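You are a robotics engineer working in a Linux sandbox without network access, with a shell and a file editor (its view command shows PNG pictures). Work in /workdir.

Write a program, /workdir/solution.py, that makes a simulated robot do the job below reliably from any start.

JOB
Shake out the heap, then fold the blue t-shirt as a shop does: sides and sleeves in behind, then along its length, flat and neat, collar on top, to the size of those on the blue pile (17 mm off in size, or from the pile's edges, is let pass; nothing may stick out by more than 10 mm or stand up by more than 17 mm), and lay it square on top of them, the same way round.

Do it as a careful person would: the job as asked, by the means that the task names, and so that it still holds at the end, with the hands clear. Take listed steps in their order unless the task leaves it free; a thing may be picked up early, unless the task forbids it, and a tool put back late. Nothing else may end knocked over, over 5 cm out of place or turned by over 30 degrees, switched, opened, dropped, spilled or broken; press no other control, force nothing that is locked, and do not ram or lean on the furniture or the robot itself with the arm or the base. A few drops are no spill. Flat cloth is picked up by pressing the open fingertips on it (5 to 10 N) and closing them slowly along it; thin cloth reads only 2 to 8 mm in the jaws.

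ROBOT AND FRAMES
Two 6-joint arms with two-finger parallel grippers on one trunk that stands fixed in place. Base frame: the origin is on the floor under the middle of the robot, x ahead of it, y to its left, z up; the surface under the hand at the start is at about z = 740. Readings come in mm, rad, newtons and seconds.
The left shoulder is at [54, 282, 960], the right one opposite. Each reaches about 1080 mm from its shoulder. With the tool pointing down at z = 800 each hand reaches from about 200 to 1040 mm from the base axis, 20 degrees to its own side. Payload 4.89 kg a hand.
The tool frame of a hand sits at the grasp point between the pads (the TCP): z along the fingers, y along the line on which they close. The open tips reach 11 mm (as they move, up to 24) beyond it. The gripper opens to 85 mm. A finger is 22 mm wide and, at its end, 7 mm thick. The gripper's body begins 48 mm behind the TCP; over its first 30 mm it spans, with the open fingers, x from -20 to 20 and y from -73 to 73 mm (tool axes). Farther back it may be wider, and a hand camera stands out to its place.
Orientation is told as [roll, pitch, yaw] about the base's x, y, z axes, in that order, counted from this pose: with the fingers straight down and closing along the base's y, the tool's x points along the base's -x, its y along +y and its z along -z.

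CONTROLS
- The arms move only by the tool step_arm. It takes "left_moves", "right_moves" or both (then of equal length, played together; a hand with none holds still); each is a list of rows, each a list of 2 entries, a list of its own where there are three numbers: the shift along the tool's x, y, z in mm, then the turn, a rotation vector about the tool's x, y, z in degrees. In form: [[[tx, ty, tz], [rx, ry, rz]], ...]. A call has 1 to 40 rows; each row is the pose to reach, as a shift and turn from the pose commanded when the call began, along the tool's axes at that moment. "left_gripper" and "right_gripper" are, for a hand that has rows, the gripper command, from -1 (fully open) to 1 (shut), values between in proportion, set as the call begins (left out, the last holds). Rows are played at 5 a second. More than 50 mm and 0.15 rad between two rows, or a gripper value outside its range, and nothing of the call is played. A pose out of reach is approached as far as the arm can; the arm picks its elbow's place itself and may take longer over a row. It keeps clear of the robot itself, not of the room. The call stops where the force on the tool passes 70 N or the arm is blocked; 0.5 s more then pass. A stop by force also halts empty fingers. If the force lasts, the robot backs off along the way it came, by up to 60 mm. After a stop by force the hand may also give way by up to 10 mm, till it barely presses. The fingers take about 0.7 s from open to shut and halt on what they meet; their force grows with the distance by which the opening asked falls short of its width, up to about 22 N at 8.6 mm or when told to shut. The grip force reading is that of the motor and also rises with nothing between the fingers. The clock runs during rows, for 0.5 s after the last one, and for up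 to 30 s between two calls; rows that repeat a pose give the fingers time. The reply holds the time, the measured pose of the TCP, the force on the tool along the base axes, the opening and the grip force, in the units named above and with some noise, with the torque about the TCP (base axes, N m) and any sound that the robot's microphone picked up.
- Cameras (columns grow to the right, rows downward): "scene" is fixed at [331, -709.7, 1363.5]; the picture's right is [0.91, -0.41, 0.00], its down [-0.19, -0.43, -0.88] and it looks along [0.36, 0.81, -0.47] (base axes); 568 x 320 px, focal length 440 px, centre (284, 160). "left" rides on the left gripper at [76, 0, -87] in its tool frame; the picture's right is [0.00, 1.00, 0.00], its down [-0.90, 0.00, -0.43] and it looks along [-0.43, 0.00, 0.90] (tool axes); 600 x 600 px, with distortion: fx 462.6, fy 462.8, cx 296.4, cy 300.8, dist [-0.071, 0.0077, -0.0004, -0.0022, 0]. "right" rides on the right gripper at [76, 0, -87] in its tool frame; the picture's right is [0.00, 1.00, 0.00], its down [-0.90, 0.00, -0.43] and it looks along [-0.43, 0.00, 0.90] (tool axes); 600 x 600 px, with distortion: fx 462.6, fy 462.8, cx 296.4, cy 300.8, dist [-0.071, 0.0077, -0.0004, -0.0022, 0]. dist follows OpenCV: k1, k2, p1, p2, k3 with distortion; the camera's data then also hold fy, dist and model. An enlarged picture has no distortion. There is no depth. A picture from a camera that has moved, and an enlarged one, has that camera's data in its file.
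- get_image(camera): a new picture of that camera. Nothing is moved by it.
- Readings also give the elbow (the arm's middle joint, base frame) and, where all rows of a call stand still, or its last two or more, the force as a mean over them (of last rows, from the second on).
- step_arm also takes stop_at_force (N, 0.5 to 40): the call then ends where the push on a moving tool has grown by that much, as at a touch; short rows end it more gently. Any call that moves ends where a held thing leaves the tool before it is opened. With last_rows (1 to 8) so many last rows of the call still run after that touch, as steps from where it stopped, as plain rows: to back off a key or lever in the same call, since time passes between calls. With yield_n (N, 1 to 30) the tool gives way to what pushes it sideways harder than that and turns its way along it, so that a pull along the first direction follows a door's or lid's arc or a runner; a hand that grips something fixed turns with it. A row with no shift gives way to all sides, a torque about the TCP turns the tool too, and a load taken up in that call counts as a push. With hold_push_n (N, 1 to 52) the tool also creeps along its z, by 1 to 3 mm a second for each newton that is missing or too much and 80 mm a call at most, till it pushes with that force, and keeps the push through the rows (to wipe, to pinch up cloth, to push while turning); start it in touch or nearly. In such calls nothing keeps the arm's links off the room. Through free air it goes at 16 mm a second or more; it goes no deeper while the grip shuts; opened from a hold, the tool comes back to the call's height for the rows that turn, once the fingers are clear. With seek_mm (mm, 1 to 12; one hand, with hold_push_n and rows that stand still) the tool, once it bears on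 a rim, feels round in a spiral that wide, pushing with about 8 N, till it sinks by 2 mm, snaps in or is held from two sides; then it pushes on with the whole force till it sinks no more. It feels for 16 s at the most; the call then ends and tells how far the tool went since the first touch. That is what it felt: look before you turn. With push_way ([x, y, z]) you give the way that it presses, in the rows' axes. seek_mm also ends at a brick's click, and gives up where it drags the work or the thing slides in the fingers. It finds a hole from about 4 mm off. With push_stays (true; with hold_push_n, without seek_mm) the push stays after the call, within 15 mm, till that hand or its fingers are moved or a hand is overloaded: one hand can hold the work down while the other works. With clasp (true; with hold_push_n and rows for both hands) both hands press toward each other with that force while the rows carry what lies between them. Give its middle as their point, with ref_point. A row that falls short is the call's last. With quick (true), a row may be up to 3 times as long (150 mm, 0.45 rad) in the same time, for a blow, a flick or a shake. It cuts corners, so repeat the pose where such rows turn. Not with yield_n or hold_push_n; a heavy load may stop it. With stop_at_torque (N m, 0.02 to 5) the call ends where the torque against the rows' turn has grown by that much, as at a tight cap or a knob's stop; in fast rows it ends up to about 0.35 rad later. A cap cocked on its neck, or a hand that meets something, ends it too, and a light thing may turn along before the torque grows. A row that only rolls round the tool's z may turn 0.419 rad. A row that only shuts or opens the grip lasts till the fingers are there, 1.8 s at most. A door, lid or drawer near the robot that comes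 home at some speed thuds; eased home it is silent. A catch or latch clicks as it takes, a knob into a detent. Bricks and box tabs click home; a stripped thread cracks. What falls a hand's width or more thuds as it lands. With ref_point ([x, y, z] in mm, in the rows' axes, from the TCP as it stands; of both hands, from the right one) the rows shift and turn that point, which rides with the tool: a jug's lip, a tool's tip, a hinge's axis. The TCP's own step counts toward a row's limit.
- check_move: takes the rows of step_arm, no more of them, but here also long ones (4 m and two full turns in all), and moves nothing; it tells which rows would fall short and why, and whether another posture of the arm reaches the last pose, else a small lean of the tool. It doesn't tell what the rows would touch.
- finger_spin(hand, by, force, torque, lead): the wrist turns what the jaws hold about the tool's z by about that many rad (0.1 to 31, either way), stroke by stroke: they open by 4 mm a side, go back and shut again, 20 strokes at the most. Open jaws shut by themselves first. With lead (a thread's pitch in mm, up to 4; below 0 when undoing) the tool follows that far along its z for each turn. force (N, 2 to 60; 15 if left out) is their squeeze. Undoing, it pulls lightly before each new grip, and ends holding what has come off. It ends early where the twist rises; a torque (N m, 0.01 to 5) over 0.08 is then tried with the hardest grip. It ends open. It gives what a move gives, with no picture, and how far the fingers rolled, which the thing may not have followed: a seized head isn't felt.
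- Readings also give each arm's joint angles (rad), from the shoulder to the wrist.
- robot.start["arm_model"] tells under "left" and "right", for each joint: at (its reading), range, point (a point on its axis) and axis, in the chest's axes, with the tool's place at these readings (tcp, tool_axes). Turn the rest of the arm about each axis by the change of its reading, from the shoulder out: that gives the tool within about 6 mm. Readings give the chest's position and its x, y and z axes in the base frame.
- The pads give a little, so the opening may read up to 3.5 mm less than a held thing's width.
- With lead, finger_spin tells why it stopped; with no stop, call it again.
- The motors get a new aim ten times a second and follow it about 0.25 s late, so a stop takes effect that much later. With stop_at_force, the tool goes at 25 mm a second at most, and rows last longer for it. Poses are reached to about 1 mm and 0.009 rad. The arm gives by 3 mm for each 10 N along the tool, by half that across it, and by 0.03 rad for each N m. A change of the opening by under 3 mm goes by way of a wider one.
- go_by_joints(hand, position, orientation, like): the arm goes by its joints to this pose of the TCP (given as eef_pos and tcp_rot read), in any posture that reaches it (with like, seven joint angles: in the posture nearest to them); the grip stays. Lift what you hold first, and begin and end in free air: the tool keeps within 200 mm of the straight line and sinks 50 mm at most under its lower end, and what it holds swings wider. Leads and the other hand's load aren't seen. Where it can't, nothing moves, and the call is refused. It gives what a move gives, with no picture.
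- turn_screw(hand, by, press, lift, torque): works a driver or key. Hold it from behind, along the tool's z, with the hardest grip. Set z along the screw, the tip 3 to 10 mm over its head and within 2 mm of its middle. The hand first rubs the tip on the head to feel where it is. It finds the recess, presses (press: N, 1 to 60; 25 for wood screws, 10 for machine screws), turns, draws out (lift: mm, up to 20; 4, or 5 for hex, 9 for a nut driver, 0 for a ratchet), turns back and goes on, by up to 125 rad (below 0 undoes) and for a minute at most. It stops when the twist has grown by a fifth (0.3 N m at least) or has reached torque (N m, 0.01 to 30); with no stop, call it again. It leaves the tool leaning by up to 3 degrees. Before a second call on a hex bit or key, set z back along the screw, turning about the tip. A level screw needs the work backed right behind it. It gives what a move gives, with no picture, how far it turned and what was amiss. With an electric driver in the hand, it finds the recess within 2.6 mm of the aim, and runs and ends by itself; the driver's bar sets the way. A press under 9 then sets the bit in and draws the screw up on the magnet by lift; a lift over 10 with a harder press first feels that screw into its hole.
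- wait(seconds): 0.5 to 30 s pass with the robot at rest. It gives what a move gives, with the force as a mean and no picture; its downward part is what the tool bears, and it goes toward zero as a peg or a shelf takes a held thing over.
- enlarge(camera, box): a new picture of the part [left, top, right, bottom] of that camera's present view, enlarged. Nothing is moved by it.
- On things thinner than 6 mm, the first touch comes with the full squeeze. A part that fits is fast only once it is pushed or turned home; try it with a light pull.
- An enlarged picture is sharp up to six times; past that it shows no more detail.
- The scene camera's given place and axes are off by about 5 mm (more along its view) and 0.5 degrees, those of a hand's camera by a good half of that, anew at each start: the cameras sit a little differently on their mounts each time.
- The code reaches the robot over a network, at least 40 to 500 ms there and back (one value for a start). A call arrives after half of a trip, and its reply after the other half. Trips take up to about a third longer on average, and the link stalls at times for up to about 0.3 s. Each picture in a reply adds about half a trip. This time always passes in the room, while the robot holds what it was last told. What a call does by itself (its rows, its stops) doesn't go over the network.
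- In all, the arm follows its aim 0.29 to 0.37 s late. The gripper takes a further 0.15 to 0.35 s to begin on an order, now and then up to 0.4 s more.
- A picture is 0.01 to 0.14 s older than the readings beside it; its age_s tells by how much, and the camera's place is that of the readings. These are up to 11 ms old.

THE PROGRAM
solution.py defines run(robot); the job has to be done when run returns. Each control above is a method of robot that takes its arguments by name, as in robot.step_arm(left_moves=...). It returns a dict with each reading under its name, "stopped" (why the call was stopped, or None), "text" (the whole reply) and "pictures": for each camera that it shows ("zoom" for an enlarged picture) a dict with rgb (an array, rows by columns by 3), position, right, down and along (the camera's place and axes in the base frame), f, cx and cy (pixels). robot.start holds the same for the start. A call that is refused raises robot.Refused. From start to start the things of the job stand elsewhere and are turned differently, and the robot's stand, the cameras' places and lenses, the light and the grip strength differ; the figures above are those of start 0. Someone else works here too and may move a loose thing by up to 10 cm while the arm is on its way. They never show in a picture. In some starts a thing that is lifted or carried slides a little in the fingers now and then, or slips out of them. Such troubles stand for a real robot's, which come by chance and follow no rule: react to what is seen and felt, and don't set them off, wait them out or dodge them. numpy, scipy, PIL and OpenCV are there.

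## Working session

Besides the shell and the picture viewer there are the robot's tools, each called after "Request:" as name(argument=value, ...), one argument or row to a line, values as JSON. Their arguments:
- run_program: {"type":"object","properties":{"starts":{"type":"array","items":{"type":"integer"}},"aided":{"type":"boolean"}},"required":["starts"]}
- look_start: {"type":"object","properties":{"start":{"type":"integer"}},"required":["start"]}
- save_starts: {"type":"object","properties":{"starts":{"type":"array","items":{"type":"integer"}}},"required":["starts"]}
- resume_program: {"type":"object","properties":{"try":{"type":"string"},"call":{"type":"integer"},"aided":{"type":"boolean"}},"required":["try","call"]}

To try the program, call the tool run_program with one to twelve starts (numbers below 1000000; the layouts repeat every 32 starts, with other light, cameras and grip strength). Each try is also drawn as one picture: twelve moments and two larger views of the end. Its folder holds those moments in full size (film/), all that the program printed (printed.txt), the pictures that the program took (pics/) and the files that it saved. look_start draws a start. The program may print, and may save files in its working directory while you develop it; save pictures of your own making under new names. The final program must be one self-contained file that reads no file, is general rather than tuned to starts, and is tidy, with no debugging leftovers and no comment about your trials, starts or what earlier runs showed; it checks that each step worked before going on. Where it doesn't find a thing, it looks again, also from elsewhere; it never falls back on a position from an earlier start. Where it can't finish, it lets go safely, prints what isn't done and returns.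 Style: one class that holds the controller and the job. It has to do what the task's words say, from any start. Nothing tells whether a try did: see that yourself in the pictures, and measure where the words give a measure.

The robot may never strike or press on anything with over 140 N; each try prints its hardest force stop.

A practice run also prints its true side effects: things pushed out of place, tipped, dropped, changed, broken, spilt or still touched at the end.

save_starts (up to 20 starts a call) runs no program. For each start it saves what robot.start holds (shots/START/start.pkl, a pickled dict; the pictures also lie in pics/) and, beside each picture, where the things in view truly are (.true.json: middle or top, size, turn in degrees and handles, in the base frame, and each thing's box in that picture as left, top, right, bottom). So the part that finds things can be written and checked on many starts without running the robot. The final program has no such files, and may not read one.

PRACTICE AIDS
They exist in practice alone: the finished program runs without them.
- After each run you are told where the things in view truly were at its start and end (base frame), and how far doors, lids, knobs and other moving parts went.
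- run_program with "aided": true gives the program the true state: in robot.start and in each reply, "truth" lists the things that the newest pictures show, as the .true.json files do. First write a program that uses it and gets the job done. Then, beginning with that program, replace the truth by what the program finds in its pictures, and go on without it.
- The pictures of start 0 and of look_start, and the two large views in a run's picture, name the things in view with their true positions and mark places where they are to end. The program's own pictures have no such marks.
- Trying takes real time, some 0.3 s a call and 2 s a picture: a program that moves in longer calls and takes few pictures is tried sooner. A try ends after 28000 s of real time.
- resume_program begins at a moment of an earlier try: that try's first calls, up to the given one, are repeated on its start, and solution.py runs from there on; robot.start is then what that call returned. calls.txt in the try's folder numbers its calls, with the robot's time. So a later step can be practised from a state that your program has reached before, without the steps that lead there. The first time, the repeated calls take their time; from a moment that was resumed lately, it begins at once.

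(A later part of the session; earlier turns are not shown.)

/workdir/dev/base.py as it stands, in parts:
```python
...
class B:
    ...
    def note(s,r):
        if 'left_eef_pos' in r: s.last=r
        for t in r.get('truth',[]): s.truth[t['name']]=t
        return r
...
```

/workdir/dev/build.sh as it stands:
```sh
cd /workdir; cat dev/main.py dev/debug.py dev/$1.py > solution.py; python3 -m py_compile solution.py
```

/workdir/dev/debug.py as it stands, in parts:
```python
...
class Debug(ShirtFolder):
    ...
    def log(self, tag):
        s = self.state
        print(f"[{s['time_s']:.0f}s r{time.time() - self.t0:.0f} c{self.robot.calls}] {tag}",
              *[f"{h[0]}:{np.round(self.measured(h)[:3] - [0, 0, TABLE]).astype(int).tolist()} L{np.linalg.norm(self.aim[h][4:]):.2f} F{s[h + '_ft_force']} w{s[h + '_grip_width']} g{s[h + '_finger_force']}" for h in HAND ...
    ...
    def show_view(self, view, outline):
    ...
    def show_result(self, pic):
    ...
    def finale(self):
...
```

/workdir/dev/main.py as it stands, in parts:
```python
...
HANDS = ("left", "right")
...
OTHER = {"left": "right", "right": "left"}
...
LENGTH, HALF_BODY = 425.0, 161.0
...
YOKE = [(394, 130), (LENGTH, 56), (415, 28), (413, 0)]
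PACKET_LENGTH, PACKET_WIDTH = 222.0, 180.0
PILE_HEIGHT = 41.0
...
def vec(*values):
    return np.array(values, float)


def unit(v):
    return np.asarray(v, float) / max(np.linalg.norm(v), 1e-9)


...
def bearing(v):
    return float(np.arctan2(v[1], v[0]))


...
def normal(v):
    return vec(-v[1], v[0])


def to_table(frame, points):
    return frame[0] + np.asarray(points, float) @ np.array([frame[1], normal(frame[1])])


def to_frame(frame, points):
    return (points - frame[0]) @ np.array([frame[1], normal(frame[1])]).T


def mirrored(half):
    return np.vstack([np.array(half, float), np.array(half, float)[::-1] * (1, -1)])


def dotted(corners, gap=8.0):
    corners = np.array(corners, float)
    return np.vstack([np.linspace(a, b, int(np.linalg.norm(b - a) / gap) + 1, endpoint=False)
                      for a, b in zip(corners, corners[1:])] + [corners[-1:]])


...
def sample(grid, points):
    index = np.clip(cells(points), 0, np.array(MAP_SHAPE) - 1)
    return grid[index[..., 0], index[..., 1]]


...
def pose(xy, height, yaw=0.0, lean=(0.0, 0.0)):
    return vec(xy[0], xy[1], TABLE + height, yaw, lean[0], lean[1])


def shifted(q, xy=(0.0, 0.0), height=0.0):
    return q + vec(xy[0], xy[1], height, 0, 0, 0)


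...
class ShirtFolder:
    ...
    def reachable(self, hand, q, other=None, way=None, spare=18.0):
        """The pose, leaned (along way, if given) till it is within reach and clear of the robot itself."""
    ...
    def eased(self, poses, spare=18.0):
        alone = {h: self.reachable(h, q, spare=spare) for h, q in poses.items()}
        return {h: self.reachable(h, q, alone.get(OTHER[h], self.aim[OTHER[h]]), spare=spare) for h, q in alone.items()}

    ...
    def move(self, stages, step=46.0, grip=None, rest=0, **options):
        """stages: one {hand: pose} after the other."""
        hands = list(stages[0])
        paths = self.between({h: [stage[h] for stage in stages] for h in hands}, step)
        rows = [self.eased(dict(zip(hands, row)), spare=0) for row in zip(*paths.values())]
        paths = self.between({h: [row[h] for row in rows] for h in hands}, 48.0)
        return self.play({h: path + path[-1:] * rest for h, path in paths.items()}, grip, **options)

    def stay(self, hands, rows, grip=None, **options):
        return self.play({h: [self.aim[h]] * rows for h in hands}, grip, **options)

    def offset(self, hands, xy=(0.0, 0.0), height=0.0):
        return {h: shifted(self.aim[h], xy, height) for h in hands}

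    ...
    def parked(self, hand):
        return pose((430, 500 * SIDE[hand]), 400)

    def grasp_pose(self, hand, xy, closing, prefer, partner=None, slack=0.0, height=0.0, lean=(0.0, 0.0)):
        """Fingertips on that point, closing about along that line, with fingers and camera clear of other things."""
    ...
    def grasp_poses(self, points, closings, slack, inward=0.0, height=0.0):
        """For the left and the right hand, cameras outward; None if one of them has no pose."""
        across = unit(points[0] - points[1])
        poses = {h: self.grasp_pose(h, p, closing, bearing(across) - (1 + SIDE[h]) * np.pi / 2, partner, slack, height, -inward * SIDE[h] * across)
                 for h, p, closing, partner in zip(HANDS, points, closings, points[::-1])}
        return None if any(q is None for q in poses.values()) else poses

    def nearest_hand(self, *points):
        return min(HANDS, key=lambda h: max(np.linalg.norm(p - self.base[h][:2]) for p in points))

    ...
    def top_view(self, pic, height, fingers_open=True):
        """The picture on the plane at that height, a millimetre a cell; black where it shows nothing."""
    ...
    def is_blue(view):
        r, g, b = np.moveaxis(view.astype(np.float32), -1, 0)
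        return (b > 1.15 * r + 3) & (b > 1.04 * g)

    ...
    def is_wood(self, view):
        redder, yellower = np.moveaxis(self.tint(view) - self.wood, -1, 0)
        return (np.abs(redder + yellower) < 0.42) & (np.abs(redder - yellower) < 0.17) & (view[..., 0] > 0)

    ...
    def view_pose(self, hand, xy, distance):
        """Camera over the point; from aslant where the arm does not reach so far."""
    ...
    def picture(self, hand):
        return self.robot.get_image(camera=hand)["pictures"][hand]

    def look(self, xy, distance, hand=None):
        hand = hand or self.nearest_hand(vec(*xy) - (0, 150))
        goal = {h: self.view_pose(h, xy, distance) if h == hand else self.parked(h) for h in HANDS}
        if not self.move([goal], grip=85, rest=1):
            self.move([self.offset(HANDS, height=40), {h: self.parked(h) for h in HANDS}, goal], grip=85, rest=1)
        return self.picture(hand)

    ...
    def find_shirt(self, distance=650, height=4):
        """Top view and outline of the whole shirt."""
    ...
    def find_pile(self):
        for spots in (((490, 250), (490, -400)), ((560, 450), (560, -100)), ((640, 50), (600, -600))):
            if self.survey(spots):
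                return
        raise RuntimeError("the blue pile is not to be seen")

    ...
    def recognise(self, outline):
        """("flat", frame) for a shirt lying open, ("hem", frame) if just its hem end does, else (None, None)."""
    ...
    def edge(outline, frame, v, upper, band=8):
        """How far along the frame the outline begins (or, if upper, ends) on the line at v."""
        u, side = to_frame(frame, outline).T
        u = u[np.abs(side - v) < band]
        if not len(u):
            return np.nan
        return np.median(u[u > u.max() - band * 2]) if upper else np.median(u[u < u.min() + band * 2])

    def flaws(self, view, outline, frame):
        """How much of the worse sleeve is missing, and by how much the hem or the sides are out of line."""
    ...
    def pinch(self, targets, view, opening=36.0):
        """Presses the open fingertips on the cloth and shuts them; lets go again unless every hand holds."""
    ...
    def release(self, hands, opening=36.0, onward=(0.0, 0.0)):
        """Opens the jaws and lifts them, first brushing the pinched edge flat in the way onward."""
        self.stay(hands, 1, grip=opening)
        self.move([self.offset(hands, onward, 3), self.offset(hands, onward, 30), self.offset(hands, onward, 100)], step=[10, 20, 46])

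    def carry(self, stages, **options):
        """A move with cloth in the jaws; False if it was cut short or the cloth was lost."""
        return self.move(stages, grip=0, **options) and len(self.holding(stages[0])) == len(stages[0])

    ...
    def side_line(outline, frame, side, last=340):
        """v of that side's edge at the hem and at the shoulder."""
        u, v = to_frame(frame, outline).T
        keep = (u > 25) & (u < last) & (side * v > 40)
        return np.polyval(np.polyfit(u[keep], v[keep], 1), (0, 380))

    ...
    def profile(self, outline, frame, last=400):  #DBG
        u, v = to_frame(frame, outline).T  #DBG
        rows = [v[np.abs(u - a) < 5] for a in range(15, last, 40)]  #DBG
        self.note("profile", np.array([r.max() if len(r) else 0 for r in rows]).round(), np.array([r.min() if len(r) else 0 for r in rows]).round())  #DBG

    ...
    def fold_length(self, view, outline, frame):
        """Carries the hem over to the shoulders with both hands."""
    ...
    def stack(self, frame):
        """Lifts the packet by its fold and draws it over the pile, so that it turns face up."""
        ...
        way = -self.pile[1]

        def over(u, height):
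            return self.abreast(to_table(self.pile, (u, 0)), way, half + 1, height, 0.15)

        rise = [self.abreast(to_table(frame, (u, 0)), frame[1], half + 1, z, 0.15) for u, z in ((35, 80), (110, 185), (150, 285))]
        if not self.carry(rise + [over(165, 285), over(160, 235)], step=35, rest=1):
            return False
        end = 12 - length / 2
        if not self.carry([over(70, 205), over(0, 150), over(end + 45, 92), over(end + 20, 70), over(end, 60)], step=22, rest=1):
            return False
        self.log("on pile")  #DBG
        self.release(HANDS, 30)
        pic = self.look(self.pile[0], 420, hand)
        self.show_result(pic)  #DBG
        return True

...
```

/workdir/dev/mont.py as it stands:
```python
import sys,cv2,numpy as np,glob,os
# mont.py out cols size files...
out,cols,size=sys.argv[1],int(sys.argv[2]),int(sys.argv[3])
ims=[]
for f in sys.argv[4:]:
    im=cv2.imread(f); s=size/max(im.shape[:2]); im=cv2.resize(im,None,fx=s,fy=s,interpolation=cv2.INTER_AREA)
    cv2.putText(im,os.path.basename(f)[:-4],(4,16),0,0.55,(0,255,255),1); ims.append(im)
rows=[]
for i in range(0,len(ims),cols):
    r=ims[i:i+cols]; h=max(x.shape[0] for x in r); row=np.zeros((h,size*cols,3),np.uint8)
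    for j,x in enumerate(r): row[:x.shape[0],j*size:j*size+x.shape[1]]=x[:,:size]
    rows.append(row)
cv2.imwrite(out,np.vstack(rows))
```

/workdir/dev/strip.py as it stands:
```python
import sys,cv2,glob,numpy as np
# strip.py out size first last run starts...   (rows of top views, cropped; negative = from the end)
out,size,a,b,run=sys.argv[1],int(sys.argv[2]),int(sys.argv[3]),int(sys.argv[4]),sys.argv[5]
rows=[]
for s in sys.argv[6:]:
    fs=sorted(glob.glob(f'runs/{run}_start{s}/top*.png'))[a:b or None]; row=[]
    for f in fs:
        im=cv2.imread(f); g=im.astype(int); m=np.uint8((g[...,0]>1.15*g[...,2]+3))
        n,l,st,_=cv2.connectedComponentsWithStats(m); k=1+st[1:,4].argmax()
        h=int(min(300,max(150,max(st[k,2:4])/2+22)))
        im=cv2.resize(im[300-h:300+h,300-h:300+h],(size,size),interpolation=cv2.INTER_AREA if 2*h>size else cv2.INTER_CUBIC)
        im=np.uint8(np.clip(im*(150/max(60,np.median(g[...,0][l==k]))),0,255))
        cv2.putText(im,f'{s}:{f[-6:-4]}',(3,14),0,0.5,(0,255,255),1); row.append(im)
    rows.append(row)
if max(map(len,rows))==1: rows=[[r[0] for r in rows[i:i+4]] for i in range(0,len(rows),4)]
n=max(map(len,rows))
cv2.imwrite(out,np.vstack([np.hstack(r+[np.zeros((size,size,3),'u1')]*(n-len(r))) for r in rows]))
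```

View /workdir/view/m.png

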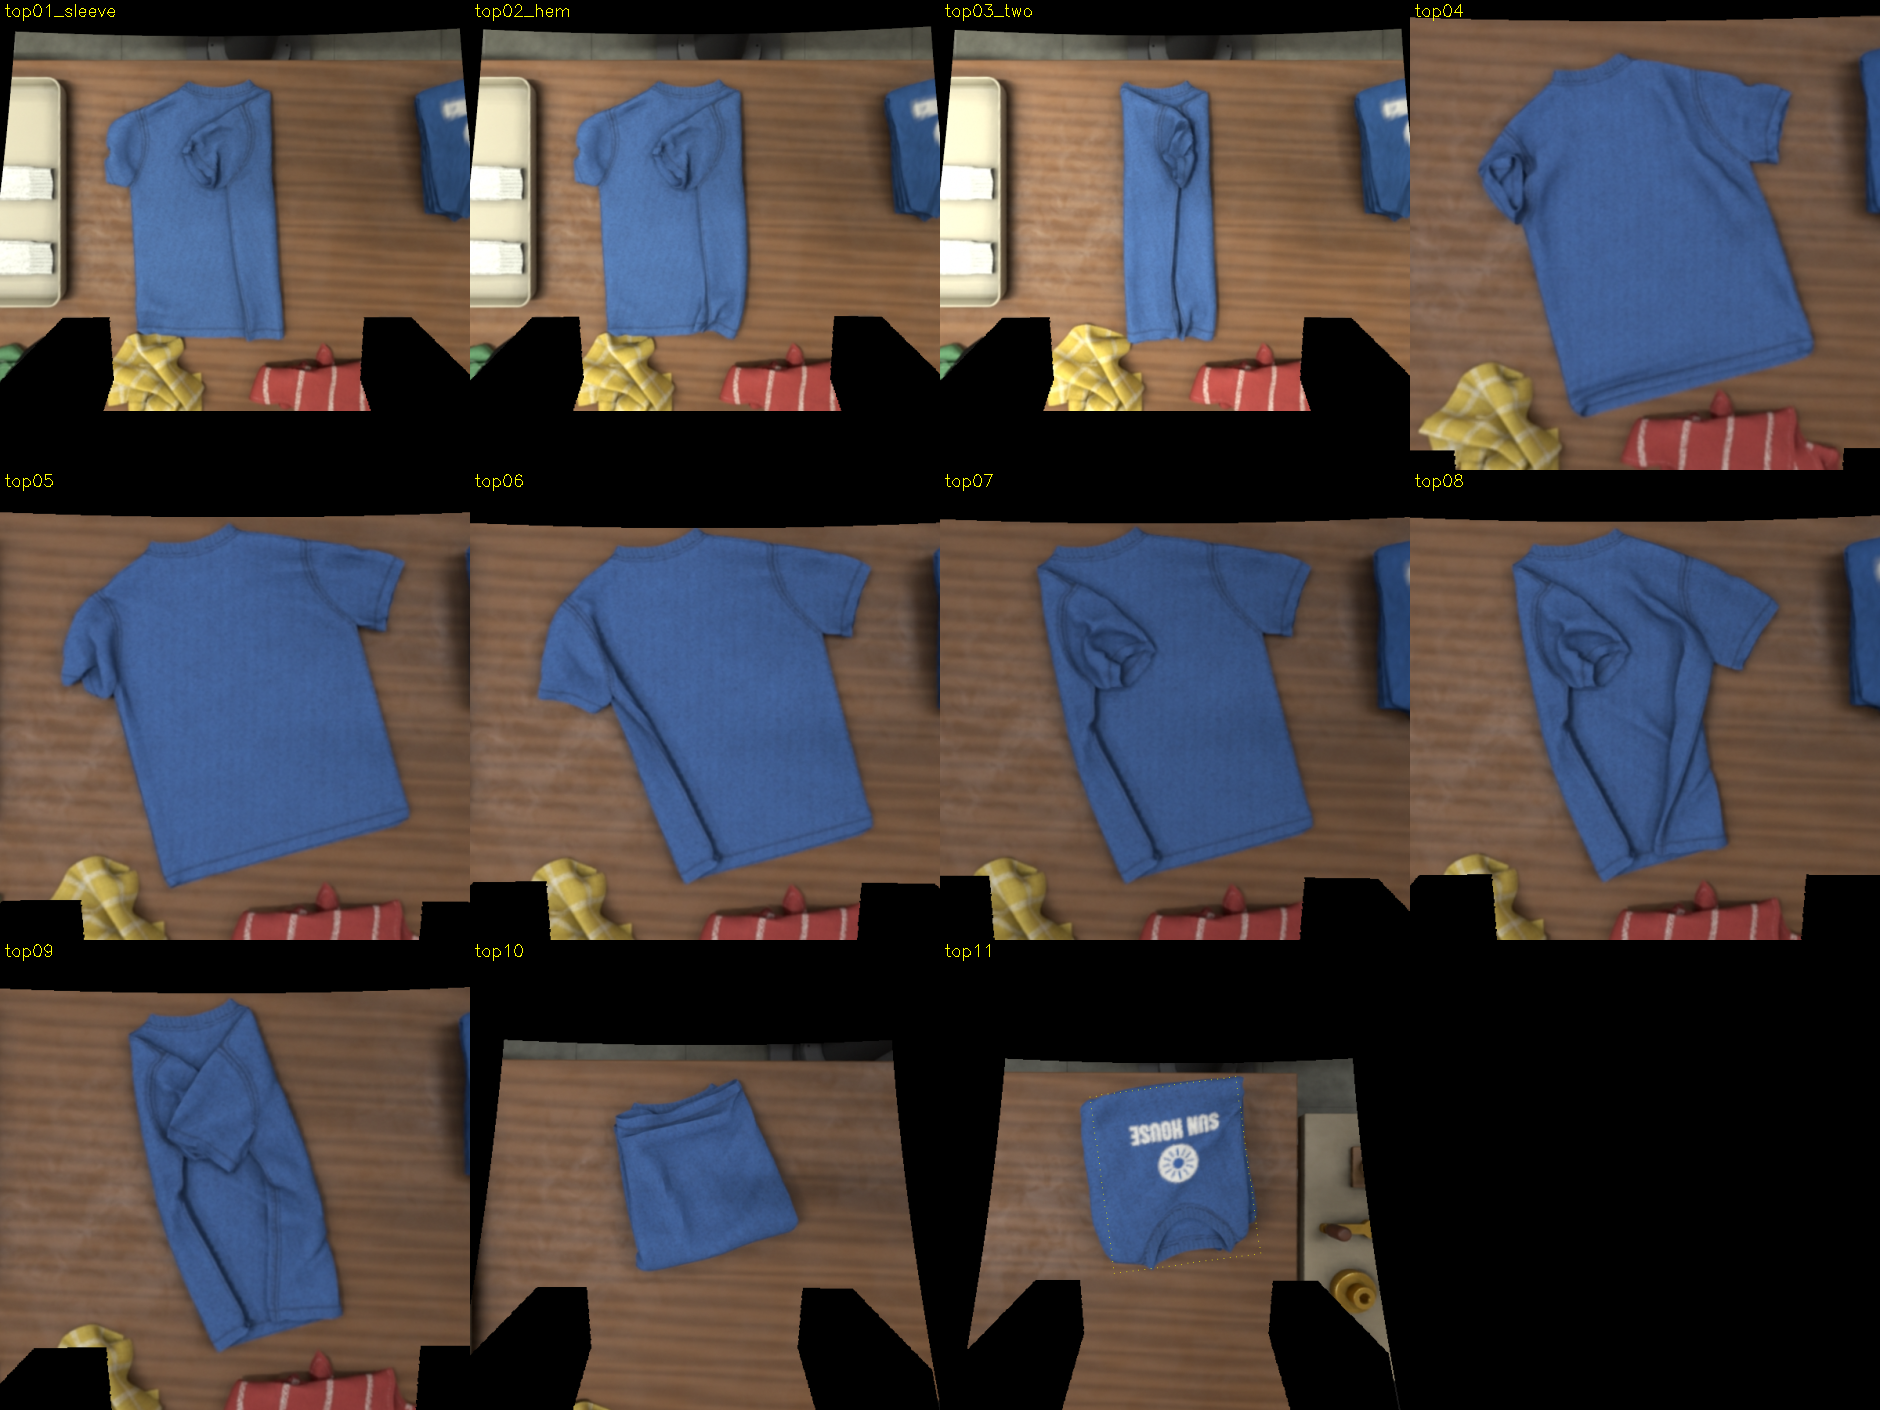

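```bash
cd /workdir; cp dev/main.py dev/main_v3.py; sed -n 60,72p runs/017_start0/calls.txt | cut -c1-150; cat > dev/x1.py <<'E'
def edge_line(job, view, frame, side, lo=15, hi=375):
    u = np.arange(lo, hi, 6.0); v = np.arange(0, 260.0)
    pts = to_table(frame, np.stack(np.meshgrid(u, side * v, indexing="ij"), -1))
    blue = sample(job.is_blue(view), pts); wood = sample(job.is_wood(view), pts)
    out = []
    for a, b, w in zip(u, blue, wood):
        k = np.flatnonzero(b[:-8] & w[4:-4] & w[8:])
        if len(k): out.append((a, v[k[-1]] + 0.5))
    return np.array(out)

def fold(job, view, outline, frame, side, line):
    local = to_frame(frame, outline) * (1, side)
    local = local[(local[:, 0] > 215) & (local[:, 0] < 365)]
    u, v = local[local[:, 1].argmax()] + (0, -12)
    end = vec(322, 2 * line - 224 + 14)
    job.note("cuff", u, v, "line", line)
    start, goal = to_table(frame, [(u, side * v), end * (1, side)])
    hand = job.nearest_hand(start, goal); other = OTHER[hand]
    target = job.grasp_pose(hand, start, side * normal(frame[1]), 0.0, slack=0.9)
    assert job.pinch({hand: target}, view, 30)
    rise = 0.35 * np.linalg.norm(goal - start)
    arc = [{hand: job.reachable(hand, pose(start + (goal - start) * share, rise * up + low, target[3]))}
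           for share, up, low in ((0.12, 0.5, 2), (0.4, 1, 4), (0.6, 1, 6), (0.85, 0.45, 26), (1, 0, 30))]
    job.carry(arc, step=30)
    job.move([{other: job.view_pose(other, to_table(frame, (110, 0)), 520)}], grip=85, rest=1)
    job.log("watching")
    for i in range(3):
        view = job.top_view(job.picture(other), 7)
        job.show_view(view, to_table(frame, dotted(mirrored([(0, 0), (0, 90), (420, 90), (420, 0)]), 30)))
        e, o = edge_line(job, view, frame, side), edge_line(job, view, frame, -side, 15, 215)
        fit = np.polyval(np.polyfit(*e.T, 1), (0, 380))
        job.note("edge", e[::5].T.round(), "fit", fit, "opposite", np.polyval(np.polyfit(*o.T, 1), (0, 215)))
        if i == 2: break
        step = np.linalg.solve([[1.35, 0.59], [-0.3, 0.5]], np.maximum(fit - line, 0))
        end = end + step * (1, -1)
        job.note("step", step, "end", end)
        job.carry([{hand: job.reachable(hand, pose(to_table(frame, end * (1, side)), 30, target[3]))}], step=10, rest=1)
    job.carry([job.offset([hand], height=-10)])
    job.move([{other: job.parked(other)}])
    job.release([hand], 18, 26 * unit(goal - start))

def main(job):
    job.find_pile()
    view, outline = job.find_shirt()
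    state, frame = job.recognise(outline)
    job.flaws(view, outline, frame)
    for side in (1, -1):
        fold(job, view, outline, frame, side, 91)
        view, outline = job.find_shirt(600, 6)
        job.profile(outline, frame)
E
bash dev/build.sh x1; grep -n "view 5" -B3 runs/017_start0/log.txt
```

```text
60 141.8 s step_arm
61 144.2 s step_arm
62 145.2 s step_arm
63 147.4 s step_arm
64 152.4 s step_arm
65 153.8 s step_arm
66 155.6 s step_arm
67 160.7 s step_arm
68 160.8 s get_image
69 165.0 s step_arm
70 165.1 s get_image
71 167.6 s step_arm
72 168.8 s step_arm
18-[144s r215 c20] taut 318 l:[621, -268, 436] L0.52 F[0.5, -0.7, -0.4] w2.4 g21.7 r:[688, -581, 439] L0.00 F[0.1, 0.6, -0.2] w2.7 g21.4
19-[152s r325 c23] laid l:[311, -336, 7] L0.31 F[0.3, -0.6, -0.1] w2.4 g21.8 r:[375, -642, 8] L0.00 F[0.2, 0.2, 0.4] w2.7 g22.0
20-[156s r340 c25] step shoulders l:[310, -336, 107] L0.55 F[0.2, -0.2, -0.1] w36.5 g0.0 r:[376, -642, 107] L0.00 F[0.1, 0.2, 0.4] w36.0 g0.1
21:    view 5 c 27 origin [212.0, -768.0]
```

Request:
resume_program(
  try="runs/017_start0",
  call=68,
  aided=true,
)

```text
start 0: the program ran to its end; ended at 235 s after 41 calls; force stops 0; side effects: none; picture: runs/019_start0/film.png
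truly, at the start (base frame, mm): blue t-shirt middle [725.0, -27.0, 768.0], its own corners (two of the hem, then the upper outer ends) [[663.0, -6.0, 742.0], [687.0, -94.0, 742.0], [716.0, -123.0, 741.0], [686.0, 58.0, 741.0]], the middle of its top edge [824.0, -53.0, 742.0], 20% lying open; three-legged press stand middle [588.0, 325.0, 787.0], turned -90.0 degrees; brass press cap middle [574.0, 175.0, 757.0], turned 90.0 degrees; steel piston middle [659.0, 180.0, 755.0], turned 90.0 degrees; leaflet middle [833.0, 325.0, 873.0], turned -90.0 degrees; press crank middle [484.0, 176.0, 765.0], turned -90.0 degrees; threaded spindle middle [394.0, 200.0, 796.0], turned 90.0 degrees; brass thumb nut middle [474.0, 385.0, 747.0], turned 90.0 degrees; wide-holed die middle [394.0, 279.0, 763.0], turned 90.0 degrees; rice dough roll middle [509.0, 480.0, 771.0], turned 90.0 degrees; fine-holed die middle [394.0, 361.0, 763.0], turned 90.0 degrees; wooden die board middle [394.0, 325.0, 758.0], turned -90.0 degrees; small steel saucer middle [509.0, 480.0, 745.0], turned 90.0 degrees; star die middle [394.0, 443.0, 763.0], turned 90.0 degrees; red tea towel middle [809.0, -341.0, 760.0], its own corners [[735.0, -352.0, 741.0], [830.0, -455.0, 741.0], [864.0, -275.0, 767.0], [818.0, -196.0, 741.0]], 19% lying open; tiffin fork middle [456.0, 618.0, 811.0], turned -90.0 degrees
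truly, at the end (base frame, mm): blue t-shirt middle [473.0, -459.0, 749.0], its own corners (two of the hem, then the upper outer ends) [[669.0, -326.0, 755.0], [693.0, -490.0, 747.0], [369.0, -448.0, 747.0], [383.0, -531.0, 753.0]], the middle of its top edge [294.0, -516.0, 742.0], 47% lying open; tiffin fork middle [456.0, 618.0, 811.0], turned -90.0 degrees; rice dough roll middle [509.0, 480.0, 771.0], turned 90.0 degrees; star die middle [394.0, 443.0, 763.0], turned 90.0 degrees; wooden cutlery block middle [424.0, 620.0, 758.0], turned -90.0 degrees; fine-holed die middle [394.0, 361.0, 763.0], turned 90.0 degrees; small steel saucer middle [509.0, 480.0, 745.0], turned 90.0 degrees; brass thumb nut middle [474.0, 385.0, 747.0], turned 90.0 degrees; three-legged press stand middle [588.0, 325.0, 787.0], turned -90.0 degrees
```

```bash
cd /workdir; grep -v truth runs/019_start0/log.txt; python3 dev/mont.py view/m.png 5 390 runs/019_start0/top*.png
```

```text
    survey pile [411.55 -87.25] 8.02 shirt [ 499.28 -449.34] {'collar near': ([708.0, -388.0], -164), 'collar far': ([740.0, -388.0], -172), 'open': ([292.0, -428.0], 0)}
    view 1 c 5 origin [212.0, -768.0]
    fit 1.0 1.0
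    sleeves [4259 5987] [220.07 241.76] hem [-2. -3. -2. -2. -1. -1. -1. -1. -1. -1. -1.] sides -0.6 1.81 yoke [378. 395. 412. 417. 428. 410. 394.]
    cuff 290.23 208.07 line 91
    changed right 0.04 0.01
[178s r48 c10] pinched l:[429, 498, 400] L0.00 F[0.3, 0.3, 0.3] w30.5 g0.0 r:[476, -680, 4] L0.00 F[-0.9, -0.5, 5.4] w2.9 g22.2
[186s r114 c12] watching l:[555, -293, 374] L0.36 F[1.4, 0.3, -0.1] w85.3 g0.1 r:[382, -460, 28] L0.00 F[-0.4, 0.5, 0.2] w2.9 g22.3
    view 2 c 13 origin [199.0, -756.0]
    edge [[ 15.  45.  75. 105. 135. 165. 195. 225. 255. 285. 315.]
 [118. 112. 106. 100.  94.  88.  84.  82.  82.  86.  88.]] fit [110.53  73.9 ] opposite [166.17 164.9 ]
    step [11.46  6.88] end [333.46 -34.88]
    view 3 c 15 origin [199.0, -756.0]
    edge [[ 15.  45.  75. 105. 135. 165. 195. 225. 255. 285. 315.]
 [  4. 104.  98.  90.  84.  80.  74.  72.  78.  80.  82.]] fit [88.36 75.97] opposite [165.8  165.13]
    step [0. 0.] end [333.46 -34.88]
    view 4 c 17 origin [199.0, -756.0]
    edge [[ 15.  45.  75. 105. 135. 165. 195. 225. 255. 285. 315.]
 [  4. 104.  98.  90.  84.  80.  74.  72.  78.  80.  82.]] fit [88.4  76.05] opposite [165.92 165.07]
    view 5 c 23 origin [194.0, -723.0]
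    profile [ 89. 102.  94.  85.  76.  71.  80.  82.  87.  89.] [-161. -161. -161. -161. -162. -161. -203. -229. -229. -152.]
    cuff 317.36 229.49 line 91
    changed right 0.0 0.01
[211s r348 c28] pinched l:[430, 498, 400] L0.00 F[0.1, -0.4, 0.6] w29.7 g0.0 r:[332, -266, 2] L0.01 F[0.4, -0.5, 6.1] w2.3 g21.8
[219s r425 c30] watching l:[555, -293, 374] L0.36 F[1.1, -0.1, -0.4] w85.0 g0.1 r:[398, -514, 26] L0.00 F[0.1, 0.4, -0.7] w2.3 g22.0
    view 6 c 31 origin [199.0, -756.0]
    edge [[ 15.  45.  75. 105. 135. 165. 195. 225. 255.]
 [110. 110. 108. 104. 102. 100. 100.  98.  96.]] fit [111.2   88.54] opposite [99.27 76.66]
    step [11.86  7.11] end [333.86 -35.11]
    view 7 c 33 origin [199.0, -756.0]
    edge [[ 15.  45.  75. 105. 135. 165. 195. 225. 255.]
 [ 96.  96.  96.  94.  92.  90.  90.  90.  88.]] fit [97.04 84.46] opposite [99.27 76.66]
    step [3.55 2.13] end [337.4  -37.24]
    view 8 c 35 origin [199.0, -756.0]
    edge [[ 15.  45.  75. 105. 135. 165. 195. 225. 255.]
 [ 88.  88.  88.  88.  86.  86.  88.  88.  86.]] fit [88.23 85.83] opposite [99.18 76.79]
    view 9 c 41 origin [193.0, -754.0]
    profile [ 89. 102.  94.  85.  76.  70.  78.  80.  83.  83.] [-87. -87. -86. -85. -84. -85. -85. -88. -90. -87.]
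[235s r568 c41] end l:[429, 498, 401] L0.00 F[-0.5, 0.2, -0.3] w85.0 g0.0 r:[542, -424, 472] L0.23 F[1.0, -0.2, -0.2] w85.4 g0.0
```

View /workdir/view/m.png

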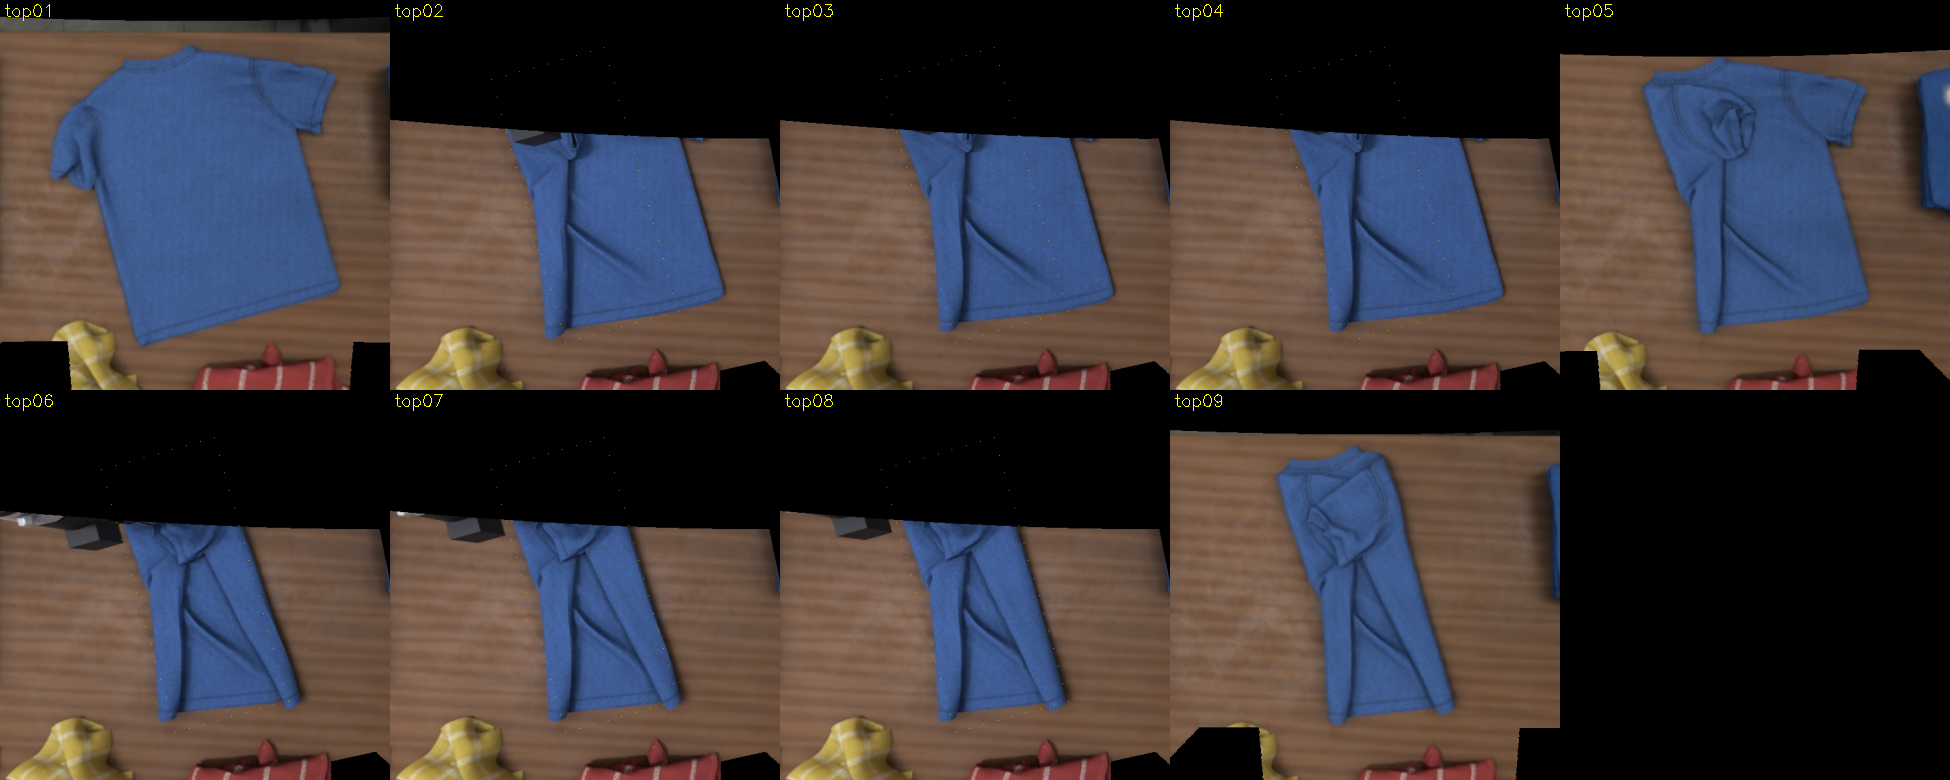

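```bash
cd /workdir; cat > dev/x1.py <<'E'
def turn(job, view, frame, moves):
    """moves: [(start, end, landing)] in the frame"""
    moves = [(*to_table(frame, [a, b]), z) for a, b, z in moves]
    if len(moves) == 2:
        moves.sort(key=lambda m: np.linalg.norm(m[0] - job.base["left"][:2]) - np.linalg.norm(m[0] - job.base["right"][:2]))
        hands = HANDS
        targets = job.grasp_poses([m[0] for m in moves], [m[1] - m[0] for m in moves], 0.3)
    else:
        a, b, _ = moves[0]
        hands = [job.nearest_hand(a, b)]
        targets = {hands[0]: job.grasp_pose(hands[0], a, b - a, 0.0, slack=0.9)}
    job.note("moves", *[np.round(np.r_[m[0], m[1]]) for m in moves], *targets.values())
    assert job.pinch(targets, view, 30)
    arc = [job.eased({h: pose(a + (b - a) * share, 0.35 * np.linalg.norm(b - a) * up + 2 + z * low, targets[h][3]) for h, (a, b, z) in zip(hands, moves)})
           for share, up, low in ((0.08, 0.55, 0), (0.35, 1.1, 0.2), (0.6, 1.05, 0.4), (0.85, 0.45, 1), (1, 0, 1))]
    assert job.carry(arc, step=30, rest=1)
    job.log("over")
    job.release(hands, 18, 26 * unit(moves[0][1] - moves[0][0]))

def corner_move(job, outline, frame, side, line, ahead):
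    local = to_frame(frame, outline) * (1, side)
    u, v = job.edge(outline, frame, side * 140, False) + 14, local[(local[:, 0] > 15) & (local[:, 0] < 50), 1].max() - 7
    return (u, side * v), (u + ahead, side * (2 * line - v - 8)), 12

def cuff_move(job, outline, frame, side, line, z):
    local = to_frame(frame, outline) * (1, side)
    local = local[(local[:, 0] > 215) & (local[:, 0] < 365)]
    u, v = local[local[:, 1].argmax()] + (0, -12)
    job.note("cuff", u, v)
    return (u, side * v), (max(u, 305), side * (2 * line - max(v, 222))), z

def main(job):
    job.find_pile()
    view, outline = job.find_shirt()
    state, frame = job.recognise(outline)
    turn(job, view, frame, [corner_move(job, outline, frame, 1, 91, 12)])
    view, outline = job.find_shirt(600, 6)
    turn(job, view, frame, [cuff_move(job, outline, frame, 1, 91, 14)])
    view, outline = job.find_shirt(600, 6)
    job.profile(outline, frame)
    turn(job, view, frame, [corner_move(job, outline, frame, -1, 91, 0), cuff_move(job, outline, frame, -1, 91, 20)])
    view, outline = job.find_shirt(600, 6)
    job.profile(outline, frame)
E
bash dev/build.sh x1
```

```text
(no output)
```

Request:
resume_program(
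  try="runs/017_start0",
  call=68,
  aided=true,
)

```text
start 0: the program ran to its end; ended at 234 s after 37 calls; force stops 0; side effects: none; picture: runs/020_start0/film.png
truly, at the start (base frame, mm): blue t-shirt middle [725.0, -27.0, 768.0], its own corners (two of the hem, then the upper outer ends) [[663.0, -6.0, 742.0], [687.0, -94.0, 742.0], [716.0, -123.0, 741.0], [686.0, 58.0, 741.0]], the middle of its top edge [824.0, -53.0, 742.0], 20% lying open; three-legged press stand middle [588.0, 325.0, 787.0], turned -90.0 degrees; brass press cap middle [574.0, 175.0, 757.0], turned 90.0 degrees; steel piston middle [659.0, 180.0, 755.0], turned 90.0 degrees; leaflet middle [833.0, 325.0, 873.0], turned -90.0 degrees; press crank middle [484.0, 176.0, 765.0], turned -90.0 degrees; threaded spindle middle [394.0, 200.0, 796.0], turned 90.0 degrees; brass thumb nut middle [474.0, 385.0, 747.0], turned 90.0 degrees; wide-holed die middle [394.0, 279.0, 763.0], turned 90.0 degrees; rice dough roll middle [509.0, 480.0, 771.0], turned 90.0 degrees; fine-holed die middle [394.0, 361.0, 763.0], turned 90.0 degrees; wooden die board middle [394.0, 325.0, 758.0], turned -90.0 degrees; small steel saucer middle [509.0, 480.0, 745.0], turned 90.0 degrees; star die middle [394.0, 443.0, 763.0], turned 90.0 degrees; red tea towel middle [809.0, -341.0, 760.0], its own corners [[735.0, -352.0, 741.0], [830.0, -455.0, 741.0], [864.0, -275.0, 767.0], [818.0, -196.0, 741.0]], 19% lying open; tiffin fork middle [456.0, 618.0, 811.0], turned -90.0 degrees
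truly, at the end (base frame, mm): blue t-shirt middle [490.0, -457.0, 748.0], its own corners (two of the hem, then the upper outer ends) [[701.0, -397.0, 763.0], [690.0, -426.0, 753.0], [389.0, -416.0, 749.0], [400.0, -531.0, 754.0]], the middle of its top edge [302.0, -515.0, 742.0], 48% lying open; tiffin fork middle [456.0, 618.0, 811.0], turned -90.0 degrees; rice dough roll middle [509.0, 480.0, 771.0], turned 90.0 degrees; star die middle [394.0, 443.0, 763.0], turned 90.0 degrees; wooden cutlery block middle [424.0, 620.0, 758.0], turned -90.0 degrees; fine-holed die middle [394.0, 361.0, 763.0], turned 90.0 degrees; small steel saucer middle [509.0, 480.0, 745.0], turned 90.0 degrees; brass thumb nut middle [474.0, 385.0, 747.0], turned 90.0 degrees; three-legged press stand middle [588.0, 325.0, 787.0], turned -90.0 degrees
```

```bash
cd /workdir; cut -c1-220 runs/020_start0/log.txt; python3 dev/strip.py view/m.png 480 0 0 020 0
```

```text
    survey pile [411.51 -87.58] 7.98 shirt [ 499.34 -449.64] {'collar near': ([708.0, -412.0], -168), 'collar far': ([716.0, -436.0], 180), 'open': ([300.0, -420.0], -4)}
    view 1 c 5 origin [212.0, -768.0]
    truth top 28.0 open 0.95 c [483.0, -461.0, 744.0] own [[651, -246, 749], [739, -548, 754], [473, -671, 751], [322, -264, 742]] neck [298.0, -522.0, 742.0]
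    fit 1.0 1.0
    moves [ 730. -553.  681. -424.] [ 7.3028e+02 -5.5310e+02  7.4000e+02 -2.4000e-01  0.0000e+00  0.0000e+00]
    changed right 0.01 0.0
[178s r44 c10] pinched l:[429, 498, 400] L0.00 F[0.4, -0.5, 1.1] w30.7 g0.1 r:[730, -554, 3] L0.00 F[0.3, 1.4, 5.1] w1.7 g22.0
[180s r59 c11] over l:[430, 498, 400] L0.00 F[0.7, 0.2, 0.2] w30.7 g0.1 r:[682, -424, 11] L0.00 F[0.1, 0.4, 0.2] w1.7 g21.6
    view 2 c 15 origin [206.0, -768.0]
    truth top 28.0 open 0.86 c [486.0, -455.0, 745.0] own [[660, -252, 748], [689, -425, 754], [485, -664, 751], [322, -263, 741]] neck [298.0, -523.0, 742.0]
    cuff 277.22 205.38
    moves [ 490. -672.  396. -444.] [ 4.8974e+02 -6.7245e+02  7.4000e+02  9.0000e-02  0.0000e+00  0.0000e+00]
    changed right 0.03 0.0
[196s r114 c20] pinched l:[429, 498, 400] L0.00 F[-1.1, -0.3, 0.2] w29.8 g0.1 r:[489, -672, 2] L0.00 F[-1.2, 0.7, 6.9] w2.4 g21.7
[199s r143 c21] over l:[429, 498, 400] L0.00 F[-0.2, -0.1, -0.4] w29.8 g0.0 r:[397, -444, 14] L0.00 F[-0.2, 0.2, 1.2] w2.4 g21.7
    view 3 c 25 origin [206.0, -720.0]
    truth top 34.0 open 0.72 c [477.0, -430.0, 746.0] own [[660, -252, 749], [686, -422, 752], [377, -421, 752], [322, -263, 741]] neck [298.0, -522.0, 742.0]
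    profile [83. 84. 83. 83. 83. 83. 83. 83. 83. 82.] [-154. -155. -156. -156. -157. -158. -205. -230. -228. -150.]
    cuff 314.97 229.16
    moves [ 654. -259.  687. -376.] [ 335. -265.  410. -530.] [ 654.15 -259.41  740.     -3.17   -0.     -0.  ] [ 3.3526e+02 -2.6455e+02  7.4000e+02  2.8000e-01  0.0000e+00  0.0000e+00]
    changed left 0.0 0.01
    changed right 0.0 0.01
[219s r289 c32] pinched l:[657, -263, 2] L0.01 F[0.0, -1.0, 5.8] w2.4 g21.6 r:[336, -265, 2] L0.00 F[0.7, -0.5, 4.5] w2.5 g21.4
[223s r352 c33] over l:[687, -374, 11] L0.52 F[0.4, 1.1, 3.3] w2.4 g21.7 r:[411, -529, 18] L0.00 F[0.9, 0.7, -0.8] w2.5 g22.0
    view 4 c 37 origin [208.0, -756.0]
    truth top 32.0 open 0.48 c [490.0, -457.0, 748.0] own [[701, -397, 763], [690, -426, 753], [389, -416, 749], [400, -531, 754]] neck [302.0, -515.0, 742.0]
    profile [95. 94. 89. 86. 83. 81. 80. 79. 78. 76.] [-72. -76. -80. -82. -85. -86. -87. -90. -90. -89.]
[233s r408 c37] end l:[429, 498, 402] L0.00 F[-0.3, 1.1, -0.1] w85.4 g0.1 r:[554, -420, 471] L0.23 F[0.1, 0.0, -0.8] w85.3 g0.0
```

View /workdir/view/m.png

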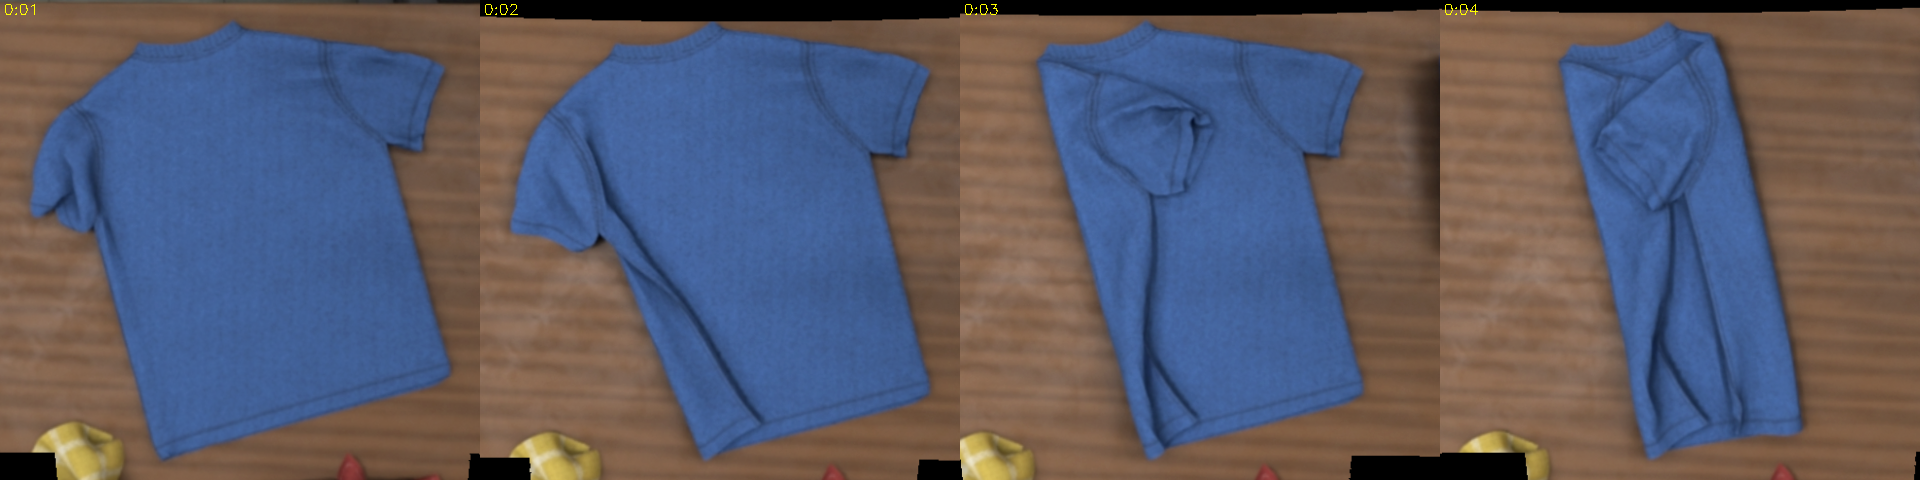

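```bash
cd /workdir; python3 - <<'E'
s=open('dev/x1.py').read()
a=s.index("    arc = [job.eased"); b=s.index("    assert job.carry(arc")
s=s[:a]+'''    arc = [job.eased({h: pose(a + (b - a) * share, 0.5 * np.linalg.norm(b - a) * up + 2 + z * low, targets[h][3]) for h, (a, b, z) in zip(hands, moves)})
           for share, up, low in ((0.1, 0.5, 0), (0.28, 0.84, 0), (0.5, 0.97, 0), (0.72, 0.8, 0.3), (0.9, 0.4, 0.8), (1, 0, 1))]
    for q in arc[-1].values(): q[2] += 14 * np.sin(np.linalg.norm(q[4:]))
'''+s[b:]
a=s.index("def main")
s=s[:a]+'''def pat(job, frame, places, force):
    hand = "right"
    for u, v in places:
        q = pose(to_table(frame, (u, v)), 0, bearing(frame[1]))
        job.move([{hand: shifted(q, height=z)} for z in (120, 88)], grip=60)
        job.stay([hand], 8, hold_push_n=force)
        job.log("pat")
        job.move([job.offset([hand], height=60)])
    job.show_result(job.look(job.pile[0], 420, hand))

def main(job):
    job.find_pile()
    view, outline = job.find_shirt()
    state, frame = job.recognise(outline)
    turn(job, view, frame, [corner_move(job, outline, frame, 1, 96, 4)])
    view, outline = job.find_shirt(600, 6)
    turn(job, view, frame, [cuff_move(job, outline, frame, 1, 96, 14)])
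    view, outline = job.find_shirt(600, 6)
    job.profile(outline, frame)
    turn(job, view, frame, [corner_move(job, outline, frame, -1, 96, 0), cuff_move(job, outline, frame, -1, 92, 20)])
    view, outline = job.find_shirt(600, 6)
    job.profile(outline, frame)
    first, second = (job.side_line(outline, frame, side) for side in (1, -1))
    hem, shoulder = to_table(frame, np.stack([(0, 380), (first + second) / 2], 1))
    strip = view, outline, (hem, unit(shoulder - hem))
    job.fold_length(*strip)
    job.stack((to_table(strip[2], (LENGTH - PACKET_LENGTH, 0)), strip[2][1]))
    job.finale()
    job.move([{"right": pose(to_table(job.pile, (0, -230)), 75, -np.pi/2, (0, 1.0))}], grip=85, rest=2); job.picture("right")
    job.move([job.offset(["right"], height=150)])
    pat(job, job.pile, [(-95, -30), (-95, 30), (20, 0), (70, 0)], 15)
'''
open('dev/x1.py','w').write(s)
s=open('dev/main.py').read()
s=s.replace("end = 12 - length / 2","end = 26 - length / 2").replace("PACKET_LENGTH, PACKET_WIDTH = 222.0, 180.0","PACKET_LENGTH, PACKET_WIDTH = 230.0, 180.0")
open('dev/main.py','w').write(s)
E
bash dev/build.sh x1
```

```text
(no output)
```

Request:
resume_program(
  try="runs/017_start0",
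  call=68,
  aided=true,
)

```text
start 0: the program ran to its end; ended at 337 s after 88 calls; force stops 0; side effects: none; picture: runs/021_start0/film.png
truly, at the start (base frame, mm): blue t-shirt middle [725.0, -27.0, 768.0], its own corners (two of the hem, then the upper outer ends) [[663.0, -6.0, 742.0], [687.0, -94.0, 742.0], [716.0, -123.0, 741.0], [686.0, 58.0, 741.0]], the middle of its top edge [824.0, -53.0, 742.0], 20% lying open; three-legged press stand middle [588.0, 325.0, 787.0], turned -90.0 degrees; brass press cap middle [574.0, 175.0, 757.0], turned 90.0 degrees; steel piston middle [659.0, 180.0, 755.0], turned 90.0 degrees; leaflet middle [833.0, 325.0, 873.0], turned -90.0 degrees; press crank middle [484.0, 176.0, 765.0], turned -90.0 degrees; threaded spindle middle [394.0, 200.0, 796.0], turned 90.0 degrees; brass thumb nut middle [474.0, 385.0, 747.0], turned 90.0 degrees; wide-holed die middle [394.0, 279.0, 763.0], turned 90.0 degrees; rice dough roll middle [509.0, 480.0, 771.0], turned 90.0 degrees; fine-holed die middle [394.0, 361.0, 763.0], turned 90.0 degrees; wooden die board middle [394.0, 325.0, 758.0], turned -90.0 degrees; small steel saucer middle [509.0, 480.0, 745.0], turned 90.0 degrees; star die middle [394.0, 443.0, 763.0], turned 90.0 degrees; red tea towel middle [809.0, -341.0, 760.0], its own corners [[735.0, -352.0, 741.0], [830.0, -455.0, 741.0], [864.0, -275.0, 767.0], [818.0, -196.0, 741.0]], 19% lying open; tiffin fork middle [456.0, 618.0, 811.0], turned -90.0 degrees
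truly, at the end (base frame, mm): blue t-shirt middle [405.0, -85.0, 793.0], its own corners (two of the hem, then the upper outer ends) [[478.0, -49.0, 785.0], [469.0, -129.0, 791.0], [427.0, -45.0, 799.0], [447.0, -128.0, 789.0]], the middle of its top edge [530.0, -65.0, 769.0], 30% lying open; folded blue t-shirt middle [406.0, -86.0, 771.0], turned -83.0 degrees; folded blue t-shirt middle [418.0, -76.0, 750.0], turned -85.0 degrees; tiffin fork middle [456.0, 618.0, 811.0], turned -90.0 degrees; threaded spindle middle [394.0, 200.0, 796.0], turned 90.0 degrees; press crank middle [484.0, 176.0, 765.0], turned -90.0 degrees; rice dough roll middle [509.0, 480.0, 771.0], turned 90.0 degrees; star die middle [394.0, 443.0, 763.0], turned 90.0 degrees; brass press cap middle [574.0, 175.0, 757.0], turned 90.0 degrees; wooden cutlery block middle [424.0, 620.0, 758.0], turned -90.0 degrees; fine-holed die middle [394.0, 361.0, 763.0], turned 90.0 degrees; small steel saucer middle [509.0, 480.0, 745.0], turned 90.0 degrees; brass thumb nut middle [474.0, 385.0, 747.0], turned 90.0 degrees; three-legged press stand middle [588.0, 325.0, 787.0], turned -90.0 degrees; steel piston middle [659.0, 180.0, 755.0], turned 90.0 degrees
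```

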